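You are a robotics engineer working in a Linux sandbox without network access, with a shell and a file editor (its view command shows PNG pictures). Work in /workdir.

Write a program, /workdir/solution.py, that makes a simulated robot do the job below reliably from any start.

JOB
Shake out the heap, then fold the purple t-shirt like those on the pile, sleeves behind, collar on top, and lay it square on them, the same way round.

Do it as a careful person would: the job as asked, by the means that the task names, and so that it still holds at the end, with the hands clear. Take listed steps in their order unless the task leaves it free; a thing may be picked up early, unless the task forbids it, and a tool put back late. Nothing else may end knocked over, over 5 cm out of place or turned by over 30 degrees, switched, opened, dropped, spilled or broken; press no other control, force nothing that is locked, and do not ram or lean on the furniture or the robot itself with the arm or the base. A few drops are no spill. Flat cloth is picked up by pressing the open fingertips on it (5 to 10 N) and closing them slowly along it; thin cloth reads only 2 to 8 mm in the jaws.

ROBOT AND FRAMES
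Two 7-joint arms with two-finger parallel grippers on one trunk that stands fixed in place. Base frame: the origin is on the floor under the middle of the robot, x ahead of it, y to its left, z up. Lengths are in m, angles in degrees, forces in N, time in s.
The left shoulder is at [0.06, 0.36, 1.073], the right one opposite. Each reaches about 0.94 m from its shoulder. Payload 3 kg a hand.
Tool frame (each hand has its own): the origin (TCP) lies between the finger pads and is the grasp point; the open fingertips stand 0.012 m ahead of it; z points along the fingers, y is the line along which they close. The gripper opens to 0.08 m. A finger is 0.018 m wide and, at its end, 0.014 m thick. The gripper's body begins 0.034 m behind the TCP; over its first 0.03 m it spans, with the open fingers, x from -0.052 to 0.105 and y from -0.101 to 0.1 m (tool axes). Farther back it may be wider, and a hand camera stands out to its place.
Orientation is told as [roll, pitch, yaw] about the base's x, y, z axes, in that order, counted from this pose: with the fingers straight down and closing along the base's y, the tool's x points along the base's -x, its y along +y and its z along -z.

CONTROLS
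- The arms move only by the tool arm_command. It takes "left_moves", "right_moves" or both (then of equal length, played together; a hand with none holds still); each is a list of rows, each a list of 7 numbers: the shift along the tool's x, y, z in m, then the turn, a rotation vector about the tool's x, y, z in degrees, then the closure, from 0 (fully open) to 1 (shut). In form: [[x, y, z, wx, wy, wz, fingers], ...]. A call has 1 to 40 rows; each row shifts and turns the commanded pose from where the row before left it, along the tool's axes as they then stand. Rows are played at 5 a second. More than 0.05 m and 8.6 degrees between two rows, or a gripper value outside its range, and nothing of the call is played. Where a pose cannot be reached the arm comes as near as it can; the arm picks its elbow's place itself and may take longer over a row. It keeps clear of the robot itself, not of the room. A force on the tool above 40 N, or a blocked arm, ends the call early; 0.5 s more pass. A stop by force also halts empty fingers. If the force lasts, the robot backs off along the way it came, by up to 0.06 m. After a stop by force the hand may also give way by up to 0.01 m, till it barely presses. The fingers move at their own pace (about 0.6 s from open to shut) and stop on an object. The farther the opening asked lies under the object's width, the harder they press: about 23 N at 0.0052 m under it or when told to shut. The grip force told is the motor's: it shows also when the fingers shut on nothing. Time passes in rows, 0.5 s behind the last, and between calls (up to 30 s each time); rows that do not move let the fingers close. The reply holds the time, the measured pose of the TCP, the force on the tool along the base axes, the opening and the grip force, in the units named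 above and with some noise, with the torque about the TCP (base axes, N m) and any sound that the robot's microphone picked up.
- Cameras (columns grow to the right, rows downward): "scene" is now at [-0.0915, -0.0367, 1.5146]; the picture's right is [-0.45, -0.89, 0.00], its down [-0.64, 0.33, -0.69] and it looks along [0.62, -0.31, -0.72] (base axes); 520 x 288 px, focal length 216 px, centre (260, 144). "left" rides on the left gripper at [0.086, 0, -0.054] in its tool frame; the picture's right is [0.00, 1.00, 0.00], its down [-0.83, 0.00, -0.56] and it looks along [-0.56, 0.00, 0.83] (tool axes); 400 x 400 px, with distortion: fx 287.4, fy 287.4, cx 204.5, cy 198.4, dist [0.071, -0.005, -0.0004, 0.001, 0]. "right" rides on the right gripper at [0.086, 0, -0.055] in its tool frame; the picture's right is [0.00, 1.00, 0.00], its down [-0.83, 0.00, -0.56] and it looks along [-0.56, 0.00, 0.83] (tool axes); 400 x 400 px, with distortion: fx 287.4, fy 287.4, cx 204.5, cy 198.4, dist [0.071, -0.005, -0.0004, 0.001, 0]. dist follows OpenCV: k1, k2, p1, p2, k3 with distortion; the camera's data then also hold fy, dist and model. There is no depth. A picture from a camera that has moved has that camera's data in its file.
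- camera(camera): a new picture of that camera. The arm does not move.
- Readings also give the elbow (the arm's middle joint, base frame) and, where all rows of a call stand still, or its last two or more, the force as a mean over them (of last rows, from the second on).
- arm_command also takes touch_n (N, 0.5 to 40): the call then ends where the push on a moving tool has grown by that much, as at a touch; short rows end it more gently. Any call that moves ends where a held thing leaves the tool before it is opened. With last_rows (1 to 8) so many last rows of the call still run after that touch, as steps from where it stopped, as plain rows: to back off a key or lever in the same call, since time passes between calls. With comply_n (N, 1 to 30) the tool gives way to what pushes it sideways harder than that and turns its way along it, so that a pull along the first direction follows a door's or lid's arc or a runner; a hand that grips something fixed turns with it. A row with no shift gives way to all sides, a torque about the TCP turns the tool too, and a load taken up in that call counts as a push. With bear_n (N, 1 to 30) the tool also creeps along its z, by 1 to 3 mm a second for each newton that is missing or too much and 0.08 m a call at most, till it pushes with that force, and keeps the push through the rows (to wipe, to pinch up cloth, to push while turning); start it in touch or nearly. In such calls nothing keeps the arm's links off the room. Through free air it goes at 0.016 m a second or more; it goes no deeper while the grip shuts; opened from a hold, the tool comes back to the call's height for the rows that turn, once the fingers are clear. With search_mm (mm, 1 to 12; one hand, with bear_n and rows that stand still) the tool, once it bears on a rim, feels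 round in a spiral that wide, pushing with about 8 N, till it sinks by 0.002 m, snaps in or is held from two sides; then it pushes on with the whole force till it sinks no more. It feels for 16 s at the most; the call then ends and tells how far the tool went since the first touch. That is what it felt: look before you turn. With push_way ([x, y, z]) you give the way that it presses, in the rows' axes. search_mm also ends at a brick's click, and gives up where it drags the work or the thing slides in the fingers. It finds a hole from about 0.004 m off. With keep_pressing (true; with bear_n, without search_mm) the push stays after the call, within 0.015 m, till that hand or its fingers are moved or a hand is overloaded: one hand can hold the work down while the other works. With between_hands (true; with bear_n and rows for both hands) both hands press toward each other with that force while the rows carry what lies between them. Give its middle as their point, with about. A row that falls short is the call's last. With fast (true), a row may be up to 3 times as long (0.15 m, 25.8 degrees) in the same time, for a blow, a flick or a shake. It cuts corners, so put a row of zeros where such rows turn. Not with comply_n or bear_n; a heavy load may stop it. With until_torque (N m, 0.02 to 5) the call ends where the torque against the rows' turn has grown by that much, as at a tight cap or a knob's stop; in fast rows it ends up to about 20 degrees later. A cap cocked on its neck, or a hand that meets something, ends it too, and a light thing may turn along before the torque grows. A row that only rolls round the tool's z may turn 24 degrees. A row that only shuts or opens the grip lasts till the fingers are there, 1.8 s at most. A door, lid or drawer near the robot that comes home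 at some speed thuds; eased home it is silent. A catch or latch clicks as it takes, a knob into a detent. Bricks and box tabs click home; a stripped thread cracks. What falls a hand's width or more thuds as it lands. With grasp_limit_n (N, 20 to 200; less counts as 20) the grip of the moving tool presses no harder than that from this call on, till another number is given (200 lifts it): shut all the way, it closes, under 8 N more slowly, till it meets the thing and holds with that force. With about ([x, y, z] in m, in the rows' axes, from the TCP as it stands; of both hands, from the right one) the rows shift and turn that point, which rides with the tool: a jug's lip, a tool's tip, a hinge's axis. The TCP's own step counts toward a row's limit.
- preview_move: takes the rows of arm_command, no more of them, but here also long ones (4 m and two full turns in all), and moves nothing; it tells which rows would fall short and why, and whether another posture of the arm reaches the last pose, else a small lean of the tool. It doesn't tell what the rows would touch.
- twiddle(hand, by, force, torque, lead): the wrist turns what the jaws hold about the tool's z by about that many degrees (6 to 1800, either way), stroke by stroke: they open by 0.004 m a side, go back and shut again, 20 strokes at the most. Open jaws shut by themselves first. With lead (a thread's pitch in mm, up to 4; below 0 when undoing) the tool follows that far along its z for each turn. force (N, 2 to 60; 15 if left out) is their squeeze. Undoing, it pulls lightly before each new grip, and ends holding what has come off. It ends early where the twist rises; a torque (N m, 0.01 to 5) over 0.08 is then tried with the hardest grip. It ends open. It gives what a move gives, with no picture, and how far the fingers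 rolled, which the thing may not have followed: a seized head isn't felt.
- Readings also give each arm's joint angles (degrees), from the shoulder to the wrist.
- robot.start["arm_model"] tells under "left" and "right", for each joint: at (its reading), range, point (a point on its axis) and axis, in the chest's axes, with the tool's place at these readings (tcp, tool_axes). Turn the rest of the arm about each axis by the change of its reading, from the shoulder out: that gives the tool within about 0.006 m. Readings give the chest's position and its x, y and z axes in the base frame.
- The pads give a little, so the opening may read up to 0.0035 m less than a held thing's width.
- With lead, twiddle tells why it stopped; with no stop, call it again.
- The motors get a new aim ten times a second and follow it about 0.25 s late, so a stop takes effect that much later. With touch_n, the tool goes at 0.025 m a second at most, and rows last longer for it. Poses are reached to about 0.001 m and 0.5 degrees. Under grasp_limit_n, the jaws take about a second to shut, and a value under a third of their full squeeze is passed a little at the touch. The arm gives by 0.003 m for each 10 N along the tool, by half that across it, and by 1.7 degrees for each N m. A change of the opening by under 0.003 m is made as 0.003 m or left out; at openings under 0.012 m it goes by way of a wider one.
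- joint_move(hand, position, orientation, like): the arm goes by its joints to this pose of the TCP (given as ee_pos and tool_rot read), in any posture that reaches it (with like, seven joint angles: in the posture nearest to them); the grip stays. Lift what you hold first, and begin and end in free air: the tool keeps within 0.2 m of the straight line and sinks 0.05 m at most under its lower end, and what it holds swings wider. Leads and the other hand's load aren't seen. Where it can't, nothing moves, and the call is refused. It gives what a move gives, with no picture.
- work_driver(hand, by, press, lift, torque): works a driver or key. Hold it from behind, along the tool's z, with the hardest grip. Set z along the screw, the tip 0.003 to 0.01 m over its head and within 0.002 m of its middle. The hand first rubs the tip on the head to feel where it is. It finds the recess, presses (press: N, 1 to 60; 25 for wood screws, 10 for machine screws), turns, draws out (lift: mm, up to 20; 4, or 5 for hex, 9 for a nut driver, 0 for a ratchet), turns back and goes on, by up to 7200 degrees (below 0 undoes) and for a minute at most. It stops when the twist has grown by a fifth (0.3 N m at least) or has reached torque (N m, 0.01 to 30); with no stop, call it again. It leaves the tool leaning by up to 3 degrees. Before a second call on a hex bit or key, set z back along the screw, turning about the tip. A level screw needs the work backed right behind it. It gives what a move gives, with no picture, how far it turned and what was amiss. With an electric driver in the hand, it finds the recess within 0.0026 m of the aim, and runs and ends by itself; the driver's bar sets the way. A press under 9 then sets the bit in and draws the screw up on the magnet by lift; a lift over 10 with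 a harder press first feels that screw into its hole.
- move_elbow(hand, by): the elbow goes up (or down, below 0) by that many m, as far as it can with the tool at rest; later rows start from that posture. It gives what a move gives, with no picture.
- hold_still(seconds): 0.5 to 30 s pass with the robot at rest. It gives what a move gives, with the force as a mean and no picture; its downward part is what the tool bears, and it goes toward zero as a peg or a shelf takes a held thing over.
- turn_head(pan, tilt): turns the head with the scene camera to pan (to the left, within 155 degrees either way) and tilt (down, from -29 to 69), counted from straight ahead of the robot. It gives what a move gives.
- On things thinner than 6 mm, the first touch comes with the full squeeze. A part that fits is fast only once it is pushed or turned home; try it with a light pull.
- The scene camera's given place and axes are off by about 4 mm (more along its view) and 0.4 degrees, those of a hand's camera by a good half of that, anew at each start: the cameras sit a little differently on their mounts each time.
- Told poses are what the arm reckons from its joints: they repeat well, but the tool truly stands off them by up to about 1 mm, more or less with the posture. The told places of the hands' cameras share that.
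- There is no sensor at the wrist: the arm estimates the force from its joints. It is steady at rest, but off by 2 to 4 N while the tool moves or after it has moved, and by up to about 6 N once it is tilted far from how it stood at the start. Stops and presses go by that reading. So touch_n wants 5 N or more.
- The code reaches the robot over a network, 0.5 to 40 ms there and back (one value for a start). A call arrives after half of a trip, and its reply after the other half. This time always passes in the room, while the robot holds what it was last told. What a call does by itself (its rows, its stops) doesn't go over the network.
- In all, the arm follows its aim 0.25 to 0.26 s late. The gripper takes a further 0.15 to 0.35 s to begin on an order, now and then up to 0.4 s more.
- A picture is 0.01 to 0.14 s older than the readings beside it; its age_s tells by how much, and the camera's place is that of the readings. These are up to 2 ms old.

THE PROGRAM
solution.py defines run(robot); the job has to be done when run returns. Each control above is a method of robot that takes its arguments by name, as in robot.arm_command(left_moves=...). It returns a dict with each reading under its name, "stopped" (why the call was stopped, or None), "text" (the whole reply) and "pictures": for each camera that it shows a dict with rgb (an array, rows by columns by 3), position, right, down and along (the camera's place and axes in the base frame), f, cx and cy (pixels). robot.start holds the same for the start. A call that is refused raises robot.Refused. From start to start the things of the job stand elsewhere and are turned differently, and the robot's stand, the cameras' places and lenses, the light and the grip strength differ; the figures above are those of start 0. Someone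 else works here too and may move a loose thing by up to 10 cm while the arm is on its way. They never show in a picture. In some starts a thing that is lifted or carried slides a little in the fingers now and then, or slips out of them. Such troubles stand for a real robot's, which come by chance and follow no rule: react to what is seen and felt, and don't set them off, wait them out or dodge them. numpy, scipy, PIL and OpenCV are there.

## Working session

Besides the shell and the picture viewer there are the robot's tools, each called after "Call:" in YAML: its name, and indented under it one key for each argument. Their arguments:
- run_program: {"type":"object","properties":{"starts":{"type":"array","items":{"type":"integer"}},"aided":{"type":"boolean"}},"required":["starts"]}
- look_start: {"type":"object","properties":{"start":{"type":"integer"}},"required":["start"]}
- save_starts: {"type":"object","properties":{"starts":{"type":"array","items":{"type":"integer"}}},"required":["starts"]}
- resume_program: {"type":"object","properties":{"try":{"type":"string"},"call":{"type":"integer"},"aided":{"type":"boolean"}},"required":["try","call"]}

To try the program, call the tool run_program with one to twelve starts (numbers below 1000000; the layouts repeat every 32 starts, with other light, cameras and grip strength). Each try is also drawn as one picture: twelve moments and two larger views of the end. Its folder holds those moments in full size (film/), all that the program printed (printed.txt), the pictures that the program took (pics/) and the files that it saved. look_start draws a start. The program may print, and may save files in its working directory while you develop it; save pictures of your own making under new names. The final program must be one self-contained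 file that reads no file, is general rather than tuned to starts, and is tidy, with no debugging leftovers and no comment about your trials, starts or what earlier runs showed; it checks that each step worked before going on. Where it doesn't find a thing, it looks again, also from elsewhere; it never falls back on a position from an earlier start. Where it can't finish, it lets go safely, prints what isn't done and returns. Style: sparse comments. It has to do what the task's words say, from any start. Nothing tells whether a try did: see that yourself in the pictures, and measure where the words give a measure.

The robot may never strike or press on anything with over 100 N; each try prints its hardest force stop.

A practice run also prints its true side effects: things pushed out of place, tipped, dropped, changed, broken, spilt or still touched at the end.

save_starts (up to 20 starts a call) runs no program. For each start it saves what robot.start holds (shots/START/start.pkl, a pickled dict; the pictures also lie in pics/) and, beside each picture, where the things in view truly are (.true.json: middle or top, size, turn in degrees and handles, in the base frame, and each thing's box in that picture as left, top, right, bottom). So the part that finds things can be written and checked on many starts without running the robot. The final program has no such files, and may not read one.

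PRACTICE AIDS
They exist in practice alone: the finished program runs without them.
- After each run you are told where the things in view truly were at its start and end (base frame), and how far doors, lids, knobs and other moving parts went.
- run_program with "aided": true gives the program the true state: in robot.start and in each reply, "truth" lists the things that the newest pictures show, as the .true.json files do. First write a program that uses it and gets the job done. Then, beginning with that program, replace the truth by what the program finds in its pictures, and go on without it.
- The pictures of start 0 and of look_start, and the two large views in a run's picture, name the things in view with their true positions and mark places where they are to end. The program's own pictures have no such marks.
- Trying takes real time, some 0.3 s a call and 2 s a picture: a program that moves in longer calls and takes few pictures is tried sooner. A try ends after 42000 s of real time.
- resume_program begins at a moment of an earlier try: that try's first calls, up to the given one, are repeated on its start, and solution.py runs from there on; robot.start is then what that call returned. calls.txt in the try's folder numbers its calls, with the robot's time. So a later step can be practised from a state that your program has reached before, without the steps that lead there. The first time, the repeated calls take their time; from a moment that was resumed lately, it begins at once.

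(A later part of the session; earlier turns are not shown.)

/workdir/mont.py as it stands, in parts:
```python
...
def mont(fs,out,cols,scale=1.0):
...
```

View /workdir/pics/m.png

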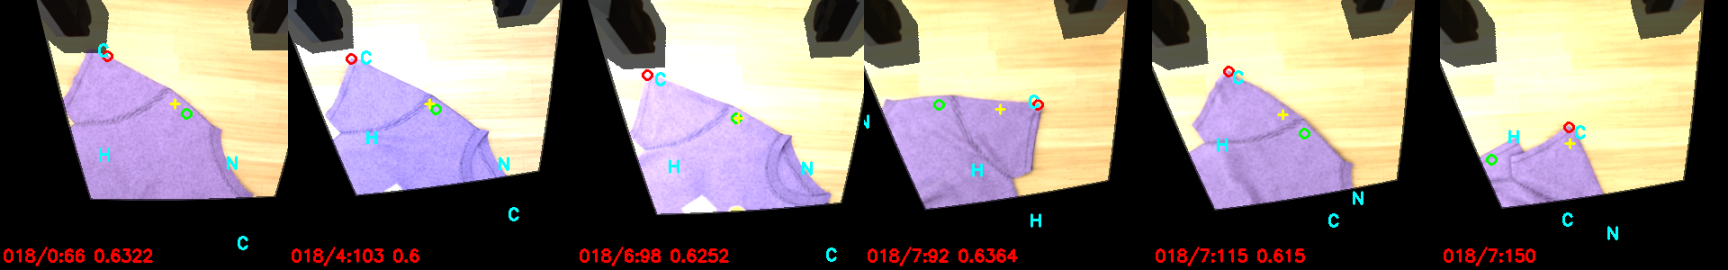

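```bash
cd /workdir && grep -v '^    !' runs/023*/trace.txt | sed 's/ e \[.*//' | cut -c1-170; cat mock.py | head -120
```

```text
1 184.2 soft<overview<inspect 06:52:49 
    l [0.551,-0.0416,1.199] [-0,8,-3] F [0.1,-0.4,0.1] w 0.0799 0.1
    r [0.5322,-0.4818,1.198] [0,8,-2] F [-0.3,-0.5,2.1] w 0.0799 0.0
2 186.3 unwind<overview<inspect 06:52:51 
    l [0.5513,-0.0421,1.198] [-0,8,-3] F [0.8,0.5,-0.2] w 0.0799 0.1
    r [0.5326,-0.4821,1.198] [0,8,-2] F [1.3,-1.1,-0.5] w 0.0799 0.1
3 186.3 look<view<overview ['left']
    T [[0.526,0.082,0.764],[0.792,-0.016,0.776],[0.689,-0.476,0.761],[0.409,-0.456,0.722]] [0.74,-0.587,0.752] 0.74
4 186.3 look<view<overview ['right']
    T [[0.526,0.082,0.764],[0.792,-0.016,0.776],[0.689,-0.476,0.761],[0.409,-0.456,0.722]] [0.74,-0.587,0.752] 0.74
# flat Frame([0.749,0.0771],-0.1) Frame([0.7473,0.0583],-1.7) [0.0052,0.0123,0.0183] [0.1324,0.1394,0.1464,0.1555,0.1625,0.1675] 0
# side {left:[-0.2092,0.0047],right:[-0.2688,0.5487]} -0.1188
5 189.1 soft<pinch<fold_side 06:52:57 
    l [0.5372,0.0562,0.7704] [-0,24,-82] F [2.1,0.5,2.6] w 0.0401 0.0
    r [0.4587,-0.4829,0.7676] [0,0,78] F [-0.2,-0.2,1.5] w 0.0401 0.2
6 192.2 soft<grip<pinch 06:53:27 
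    l [0.5369,0.0586,0.7662] [0,24,-82] F [4.3,1.2,6.1] w 0.0041 9.7
    r [0.46,-0.4841,0.7649] [0,0,78] F [-0.3,-0.1,6.7] w 0.0037 6.9
7 193.9 soft<grip<squeeze 06:53:44 
    l [0.5366,0.0591,0.7662] [0,24,-82] F [2.5,1.6,6.8] w 0.0041 9.5
    r [0.46,-0.4843,0.7649] [0,0,78] F [0,1.4,7.2] w 0.0037 6.2
8 198.8 soft<fold_side 06:54:51 
    l [0.5282,0.0193,0.7777] [-17,25,-89] F [2.1,-0.3,0.6] w 0.0041 8.7
    r [0.5634,-0.5271,0.7763] [15,3,78] F [-0.4,-0.2,2.6] w 0.0037 6.5
9 200.6 soft<release<fold_side 06:55:08 
    l [0.5282,0.0189,0.8565] [-17,25,-89] F [2.5,0.4,-0.7] w 0.0401 0.1
    r [0.563,-0.5271,0.8559] [15,3,78] F [0.1,-0.3,-0.6] w 0.0398 0.0
10 203.2 soft<overview<fold_across 06:55:10 
    l [0.5516,-0.0438,1.198] [0,8,-2] F [2.7,0.2,0.1] w 0.0799 0.0
    r [0.5317,-0.4807,1.199] [0,8,-3] F [0.4,0.1,0.7] w 0.0799 0.0
11 205.2 unwind<overview<fold_across 06:55:11 
    l [0.5516,-0.0437,1.198] [0,8,-2] F [2.1,0.2,-0.2] w 0.0799 0.1
    r [0.5322,-0.4804,1.198] [0,8,-2] F [0.3,-0.3,1.2] w 0.0799 0.0
12 205.2 look<view<overview ['left']
    T [[0.522,0.04,0.773],[0.638,-0.044,0.776],[0.531,-0.502,0.755],[0.509,-0.531,0.763]] [0.58,-0.615,0.752] 0.52
13 205.2 look<view<overview ['right']
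    T [[0.522,0.04,0.773],[0.638,-0.044,0.776],[0.531,-0.502,0.755],[0.509,-0.531,0.763]] [0.58,-0.615,0.752] 0.52
# strip {left:[-0.1285,0.0022],right:[0.0921,0.0106]} {left:[-0.1258,0.6147],right:[0.134,0.6053]}
14 208.7 soft<pinch<take_end 06:55:22 
    l [0.4774,0.0273,0.7708] [0,-12,-60] F [0.9,1.4,0.9] w 0.0394 0.1
    r [0.6987,0.0017,0.7719] [-0,-18,68] F [-0.7,-2.3,2] w 0.0398 0.0
15 211.1 soft<grip<pinch 06:55:58 
    l [0.4789,0.0261,0.7649] [0,-12,-61] F [3.1,1.3,5.8] w 0.0048 30.5
    r [0.6983,0.0017,0.7708] [-0,-18,68] F [0.5,0.3,5.9] w 0.0065 11.5
16 212.8 soft<grip<squeeze 06:56:27 
    l [0.4785,0.0265,0.7649] [0,-12,-61] F [2.8,1.2,6.6] w 0.0048 31.3
    r [0.6983,0.0017,0.7708] [-0,-18,68] F [0.4,0.5,6] w 0.0065 11.9
17 216.4 soft<fold_across 06:57:17 
    l [0.4841,0.1358,1.136] [-0,-32,-62] F [4.8,0.5,-1.2] w 0.0048 31.2
    r [0.7389,0.124,1.136] [0,-32,67] F [-0.6,-0.2,0.6] w 0.0044 30.7
18 216.4 look<collar_end<fold_across ['scene']
    T [[0.512,0.142,1.127],[0.692,0.085,1.124],[0.576,-0.153,0.755],[0.555,-0.181,0.763]] [0.626,-0.267,0.752] 0.34
# drawn 0.3017
19 220.4 soft<fold_across 06:58:13 
    l [0.4689,-0.1994,0.7842] [0,-24,-63] F [3.4,3.3,-0.1] w 0.0048 30.9
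    r [0.7242,-0.2105,0.7846] [0,-24,67] F [-2.1,0.6,2.3] w 0.0044 30.7
20 222.3 soft<release<fold_across 06:58:40 
    l [0.4679,-0.2,0.8628] [0,-24,-63] F [1.7,1.4,-0.3] w 0.0394 0.1
    r [0.7246,-0.2109,0.8632] [0,-24,67] F [1.4,0.2,0.4] w 0.0405 0.0
21 224.4 soft<overview<double_back 06:58:48 
    l [0.5506,-0.0219,1.199] [0,8,-2] F [2.1,1.7,-0.4] w 0.0796 0.1
    r [0.535,-0.4014,1.198] [0,8,-2] F [-0.2,0.2,0.4] w 0.0799 0.1
22 229.1 unwind<overview<double_back 06:58:51 
    l [0.5508,-0.0216,1.199] [0,8,-2] F [2,1.9,-0.1] w 0.0796 0.0
    r [0.5352,-0.4016,1.198] [0,8,-2] F [1.4,0.8,0.8] w 0.0799 0.0
23 229.1 look<view<overview ['left']
    T [[0.511,-0.197,0.79],[0.673,-0.256,0.77],[0.576,-0.164,0.755],[0.556,-0.192,0.76]] [0.625,-0.275,0.752] 0.27
24 229.1 look<view<overview ['right']
    T [[0.511,-0.197,0.79],[0.673,-0.256,0.77],[0.576,-0.164,0.755],[0.556,-0.192,0.76]] [0.625,-0.275,0.752] 0.27
# packet {left:[-0.1063,0.0072],right:[0.156,0.0078]} {left:[-0.0925,0.2769],right:[0.1591,0.2619]}
25 232.5 soft<pinch<take_end 06:59:02 
    l [0.5004,0.0188,0.7761] [0,-12,-61] F [1.1,0.5,1.7] w 0.0398 0.0
    r [0.7624,0.0021,0.7764] [-0,-18,67] F [-0.3,-0.4,2.7] w 0.0401 0.0
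26 235.8 soft<grip<pinch 07:00:27 
    l [0.5013,0.0187,0.7707] [0,-12,-60] F [2.3,1.9,5.8] w 0.0037 7.0
    r [0.7623,0.0029,0.772] [0,-18,67] F [-2.5,-1,4.3] w 0.0024 12.2
27 237.5 soft<grip<squeeze 07:01:01 
    l [0.5011,0.0187,0.7705] [0,-12,-60] F [2,1.6,7] w 0.0037 7.1
    r [0.7623,0.0028,0.772] [0,-18,67] F [-2.5,-0.8,4.2] w 0.0024 13.3
28 240.6 soft<double_back 07:01:53 
    l [0.48,0.1412,0.9371] [-0,-30,-62] F [2.6,1.6,-1.1] w 0.0031 4.4
    r [0.7412,0.1285,0.9373] [-0,-30,68] F [-1.6,-0.6,-0.7] w 0.0024 12.2
29 240.6 look<collar_end<double_back ['scene']
    T [[0.5,0.004,0.795],[0.663,-0.052,0.761],[0.563,0.043,0.755],[0.544,0.013,0.761]] [0.617,-0.069,0.753] 0.2
# drawn 0.1071
30 243.0 soft<double_back 07:02:34 
    l [0.4735,-0.0615,0.7928] [0,-22,-69] F [2.4,1.2,0.7] w 0.0027 4.6
    r [0.7314,-0.1005,0.7928] [0,-22,62] F [-0.7,0.7,0.3] w 0.0024 12.5
31 245.5 soft<release<double_back 07:03:11 
    l [0.4731,-0.061,0.8728] [0,-22,-69] F [2.6,-0.1,-0.8] w 0.0398 0.0
    r [0.732,-0.0997,0.873] [0,-22,61] F [0.5,-2.3,2] w 0.0405 0.1
32 248.3 soft<overview<roll_on 07:03:13 
    l [0.5534,-0.0001,1.198] [-0,8,-2] F [2.3,1.6,-0.5] w 0.0799 0.1
    r [0.5349,-0.3809,1.199] [0,8,-2] F [0,-0.7,1] w 0.0799 0.0
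33 248.3 look<view<overview ['left']
    T [[0.507,-0.032,0.776],[0.667,-0.056,0.753],[0.564,0.04,0.755],[0.544,0.009,0.758]] [0.618,-0.068,0.756] 0.16
34 248.3 look<view<overview ['right']
    T [[0.507,-0.032,0.776],[0.667,-0.056,0.753],[0.564,0.04,0.755],[0.544,0.009,0.758]] [0.618,-0.068,0.756] 0.16
# doubled {left:[-0.1206,0.0035],right:[0.1256,-0.0131]}
35 252.3 soft<pinch<take_end 07:03:44 
    l [0.4793,-0.0699,0.7835] [0,-12,-67] F [3.5,0.6,3.2] w 0.0398 0.0
    r [0.7282,-0.096,0.7838] [-0,-18,61] F [0,-0.2,-1] w 0.0394 0.0
36 255.9 soft<grip<pinch 07:05:23 
    l [0.4797,-0.0707,0.776] [0,-12,-67] F [3.4,0.8,2.4] w 0.0027 7.1
    r [0.7298,-0.0938,0.7697] [-0,-18,62] F [1.2,-0.8,2.8] w 0.0017 30.8
37 257.6 soft<grip<squeeze 07:06:06 
    l [0.4797,-0.0703,0.7761] [0,-12,-67] F [3.3,0.7,2.8] w 0.0027 7.6
    r [0.7298,-0.0938,0.7697] [-0,-18,62] F [1.2,-0.9,2.7] w 0.0017 31.0
38 260.2 soft<roll_on 07:06:51 
    l [0.4489,-0.2647,0.8592] [-0,-26,-68] F [1.7,1.2,-1.3] w 0.0024 7.1
    r [0.6957,-0.3013,0.8588] [-0,-26,62] F [2.7,0.1,-1.8] w 0.0017 31.1
39 260.2 look<roll_on ['scene']
    T [[0.499,-0.113,0.751],[0.662,-0.087,0.753],[0.554,-0.087,0.78],[0.533,-0.073,0.772]] [0.61,-0.098,0.751] 0.21
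    T None None None
40 262.3 soft<roll_on 07:07:21 
    l [0.4257,-0.4144,0.7785] [1,-30,-69] F [2.5,0.6,-0.7] w 0.0024 7.2
    r [0.6745,-0.452,0.7782] [0,-18,62] F [1.2,-0.8,0.9] w 0.0017 31.1
41 264.0 soft<release<roll_on 07:07:39 
    l [0.4257,-0.4144,0.8577] [1,-30,-69] F [3.4,-0.1,-1.1] w 0.0394 0.0
    r [0.6746,-0.4522,0.8569] [0,-18,61] F [-0.5,0.3,0.1] w 0.0398 0.1
42 267.0 soft<overview 07:07:42 
    l [0.5526,-0.0015,1.199] [-0,8,-3] F [2,-0.3,0.5] w 0.0796 0.2
    r [0.5351,-0.3809,1.199] [0,8,-2] F [-0.4,-0.4,1.1] w 0.0799 0.0
43 271.4 unwind<overview 07:07:45 
    l [0.5526,-0.0016,1.199] [-0,8,-3] F [1.5,0.3,0.1] w 0.0796 0.0
    r [0.5355,-0.3805,1.199] [-0,8,-3] F [-0.3,0.5,-0.3] w 0.0799 0.0
44 271.4 look<view<overview ['left']
    T [[0.478,-0.194,0.751],[0.639,-0.14,0.769],[0.53,-0.204,0.779],[0.507,-0.19,0.762]] [0.599,-0.116,0.752] 0.28
45 271.4 look<view<overview ['right']
    T [[0.478,-0.194,0.751],[0.639,-0.14,0.769],[0.53,-0.204,0.779],[0.507,-0.19,0.762]] [0.599,-0.116,0.752] 0.28
import sys,os,glob,json
seed=int(sys.argv[1]); D='/workdir/mock/%d'%seed; os.makedirs(D,exist_ok=True); os.chdir(D)
for f in glob.glob('*.png'): os.remove(f)
exec(open('/workdir/solution.py').read())
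rng=np.random.default_rng(seed)
LAY=[((0.47,0.10),-4.75,(0.709,-0.791),-4),((0.449,0.146),2.25,(0.737,-0.573),4),((0.46,0.24),4.5,(0.786,-0.505),10),((0.44,0.09),-4,(0.675,-0.714),-9)][seed%4]
class Mock:
    class Refused(Exception): pass
    def __init__(s):
        s.T=Frame(LAY[0],LAY[1]); s.P=Frame(LAY[2],LAY[3]); s.z=0.745; s.t=0; s.n=0
        h=0.03; g=np.array([(i,j) for i in range(-13,14) for j in range(25)])
        ok=[cv2.pointPolygonTest(PATTERN.astype(np.float32),(float(i*h),float(j*h)),True)>-0.011 for i,j in g]
        g=g[ok]; idx={tuple(k):n for n,k in enumerate(g)}; s.uv=g*h; s.E=[]
        for d in ((1,0),(0,1),(1,1),(1,-1)):
            for par in (0,1):
                e=np.array([(n,idx[(i+d[0],j+d[1])]) for (i,j),n in idx.items() if (i+d[0],j+d[1]) in idx and (i if d[0] else j)%2==par])
                s.E.append((e[:,0],e[:,1],h*np.hypot(*d),1.0 if 0 in d else 0.0))
        s.Q=np.array([[idx[k] for k in q] for (i,j) in idx for q in ([(i,j),(i+1,j),(i+1,j+1)],[(i,j),(i+1,j+1),(i,j+1)],[(i,j),(i+1,j),(i,j+1)],[(i,j),(i,j+1),(i-1,j+1)]) if all(k in idx for k in q)])
        c=s.uv[s.Q].mean(1); s.pr=(abs(c[:,0])<0.07)&(abs(c[:,1]-0.45)<0.05)
        q=Frame([0,0],rng.uniform(0,360)).place(s.uv-[0,0.35]); s.x=np.c_[q+s.T.place([0.225,0.38]),np.full(len(q),s.z+0.003)]+rng.normal(0,0.001,(len(q),3)); s.v=s.x*0
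        s.p={'left':np.array([0.56,0,1.05]),'right':np.array([0.37,-0.45,1.05])}; s.R={k:DOWN.copy() for k in HANDS}; s.c={k:0. for k in HANDS}; s.g={}; s.inf=True
        k=rng.integers(len(q)); p0=s.x[k].copy(); top=at(s.T.place([0.225,0.38]),1.6); keep=s.p['left']
        s.g['left']=(np.array([k]),np.zeros((1,3)))
        for p in np.r_[np.linspace(p0,top,10),[top]*8,np.linspace(top,at(top,0.78),15)]: s.step({'left':(s.x[k].copy(),p,DOWN)})
        if os.environ.get('FLAT'):
            x,y,hd,tx,ty,th,s.z=eval(os.environ['FLAT']); s.T=Frame([tx,ty],th); s.P=Frame([0.7,-0.83],3); uv=s.uv.copy(); uv[:,0]=np.minimum(uv[:,0],0.276-uv[:,0])
            s.x=np.c_[Frame([x,y],hd).place(uv),np.full(len(uv),s.z+0.003)]; s.v=s.x*0
        s.g={}; s.inf=False; s.step({}); s.t=0; s.start=s.reply()
    def step(s,mv,n=60):
        dt=0.2/n; s.t+=0.2
        for it in range(n):
            x0=s.x; s.v*=1-2.0*dt; s.v[:,2]-=9.8*dt; x=x0+s.v*dt
            for rep in range(4):
              for h,(ids,off) in s.g.items():
                a,b,R=mv.get(h,(s.p[h],s.p[h],s.R[h])); x[ids]=a+(b-a)*(it+1)/n+off@R.T
              for i,j,L,k in s.E:
                d=x[j]-x[i]; l=np.sqrt((d*d).sum(1))+1e-9; e=(l-L)/l*0.5; e=np.where(e>0,e,np.maximum(e,-1)*(0.03*k+0.002)); d*=e[:,None]; x[i]+=d; x[j]-=d
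            for F,lo,hi,z in ((s.T,np.array([-9.,-9]) if s.inf else np.zeros(2),np.array([9.,9]),s.z+0.003),(s.P,-np.array([.175,.14]),np.array([.175,.14]),s.z+0.042)):
                if s.inf and F is s.P: continue
                q=F.local(x); m=np.minimum(q-lo,hi-q); side=m.min(1)
                if F is s.P: z=s.z+0.042*np.clip(side/0.02+1,0,1); hit=x[:,2]<z; side=side*0+9; hit&=z>s.z+0.003
                else: hit=(side>0)&(x[:,2]<z)
                pen=z-x[:,2]; w=hit&(side<pen)
                if w.any(): x[w,:2]-=F.axes[m[w].argmin(1)]*side[w,None]
                u=hit&~w; x[u,2]+=pen[u]; d=(x-x0)[u,:2]; l=np.linalg.norm(d,axis=1)+1e-12; x[u,:2]-=d*np.minimum(1,0.5*pen[u]/l)[:,None]
            s.v=(x-x0)/dt; s.x=x
    def reply(s,**k):
        s.n+=1; r={'time':round(s.t,1),'stopped':None,'text':'','pictures':{}}
        for h in HANDS:
            r.update({h+'_ee_pos':s.p[h].tolist(),h+'_tool_rot':Rot.from_matrix(s.R[h]@DOWN).as_euler('xyz',degrees=True).tolist(),h+'_contact_force':[0,0,0],h+'_width':0.006 if h in s.g else round(0.08*(1-s.c[h]),4),h+'_grip_force':0,h+'_joint angles':[0]*7,h+'_elbow':[0,0,1.4]})
        if seed%2: r['truth']=[]
        return r|k
    def turn_head(s,**k): return s.reply()
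    move_elbow=turn_head
    def hold_still(s,seconds):
        for _ in range(int(seconds*5)): s.step({})
        return s.reply()
    def joint_move(s,hand,position,orientation,like=None):
        s.p[hand]=np.array(position); s.R[hand]=rpy(*orientation); return s.reply()
    def arm_command(s,left_moves=None,right_moves=None,fast=False,touch_n=None,bear_n=None,**k):
        M={h:m for h,m in zip(HANDS,(left_moves,right_moves)) if m}; warn=set(); assert not(fast and bear_n)
        n=len(next(iter(M.values()))); assert n<=40 and all(len(m)==n for m in M.values())
        for i in range(n):
            mv={}
            for h,m in M.items():
                r=np.array(m[i]); f=3 if fast else 1; assert np.linalg.norm(r[:3])<=0.05*f and np.linalg.norm(r[3:6])<=8.6*f,r
                p=s.p[h]+s.R[h]@r[:3]; R=s.R[h]@Rot.from_rotvec(r[3:6],degrees=True).as_matrix()
                if stretch(h,p,R)>0.712: warn.add('%s REACH %.2f'%(h,stretch(h,p,R)))
                if stretch(h,p,R)<0.24: warn.add('%s CLOSE %.2f'%(h,stretch(h,p,R)))
                if abs(wrist_turn(h,p,to_angles(h,p,R)[2]))>150: warn.add(h+' WRIST')
                if p[2]+(PALM@R[2]).min()<s.z+0.003: warn.add(h+' PALM')
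                if touch_n and p[2]<s.z+TIP: s.p[h]=at(p,s.z+TIP); return s.reply(stopped='touch')
                if i==0: s.w0=0.08*(1-s.c[h])
                if r[6]>0.95 and s.c[h]<=0.95:
                    q=(s.x-p)@R; d=np.hypot(q[:,0],q[:,1]*0.8); ids=np.where((d<0.022)&(abs(q[:,2])<0.04))[0]
                    if len(ids) and s.w0>0.065: ids=ids[np.linalg.norm(s.uv[ids]-s.uv[ids[0]],axis=1)<0.05]
                    if len(ids): s.g[h]=(ids,q[ids]*[1,0.2,0.3])
                if r[6]<0.8: s.g.pop(h,None)
                q=s.P.local(p)
                if p[2]<s.z+0.03 and r[6]<0.1 and (abs(q)<[0.192,0.157]).all() and (p-s.p[h])[:2]@(s.P.origin-p[:2])>0:
                    a=bearing(R[:,0])-bearing(s.R[h][:,0]); loc=s.P.local(s.p[h]); F=Frame(p,s.P.heading+wrap(a)); s.P=Frame(F.place(-np.clip(loc,[-.191,-.156],[.191,.156])),F.heading)
                elif bear_n and r[6]<0.1 and (abs(q)<0.1).all(): s.P=Frame(s.P.origin+0.7*(p-s.p[h])[:2],s.P.heading)
                mv[h]=(s.p[h],p,R); s.p[h],s.R[h],s.c[h]=p,R,r[6]
            if np.linalg.norm(s.p['left']-s.p['right'])<0.2: warn.add('HANDS NEAR')
            if s.g or abs(s.v).max()>0.05: s.step(mv)
            else: s.t+=0.2
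        for _ in range(2): s.step({})
        s.t+=0.1
        if warn: print(s.n,sorted(warn)[-3:])
        return s.reply(text='\n'.join(sorted(warn)[-3:]))
    def camera(s,camera):
        if camera=='scene':
            al=np.r_[way(-12)*np.cos(.49),-np.sin(.49)]; ri=at(way(-102),0); pic=dict(position=np.array([-0.09,-0.015,1.53]),right=ri,down=np.cross(al,ri),along=al,f=216.,cx=260.,cy=144.); size=(288,520,3)
        else:
            R=s.R[camera]; pic=dict(position=s.p[camera]+R@[0.086,0,-0.054],right=R[:,1],down=R@[-0.8264,0,-0.5632],along=R@[-0.5632,0,0.8264],f=287.,cx=200.,cy=200.); size=(400,400,3)
        im=np.full(size,(90,60,40),np.uint8); uv=np.indices(size[:2]).reshape(2,-1).T[:,::-1]
        down=rays(pic,uv)[:,2]<0
        q=s.T.local(on_plane(pic,uv,UP*s.z)); im.reshape(-1,3)[down&(q>0).all(1)&(q<[0.75,1.5]).all(1)]=(220,190,140)
        q=s.P.local(on_plane(pic,uv,UP*(s.z+0.038))); im.reshape(-1,3)[down&(abs(q)<[.173,.138]).all(1)]=(195,170,50)
        X=s.x[s.Q]; d=X.mean(1)-pic['position']; front=(np.cross(X[:,1]-X[:,0],X[:,2]-X[:,0])*d).sum(1)<0; P=project(pic,X)
        for k in np.argsort(-np.linalg.norm(d,axis=1)):
            if ((X[k]-pic['position'])@pic['along']).min()>0.02: cv2.fillConvexPoly(im,(P[k]*16).astype(np.int32),(230,230,230) if front[k] and s.pr[k] and X[k,0,2]>0.85 else (130,100,190) if front[k] else (110,80,170),shift=4)
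        pic['rgb']=im; cv2.imwrite('%03d_%s.png'%(s.n,camera),im[...,::-1])
        return s.reply(pictures={camera:pic})
m=Mock(); run(m); print('end',m.t,_f(m.P),LAY[2:],_f(m.P.local(m.x).min(0)),_f(m.P.local(m.x).max(0)))
```

```bash
cd /workdir && python3 - <<'EOF'
from tools import *
ims=[]
for f in sorted(glob.glob('runs/023*/v*.jpg')):
    im=cv2.imread(f)[80:400,110:540].copy(); cv2.putText(im,f[-7:-4],(3,310),0,0.7,(0,0,255),2); ims.append(im)
mont(ims,'pics/m.png',4,1.0)
EOF
```

```text
(no output)
```

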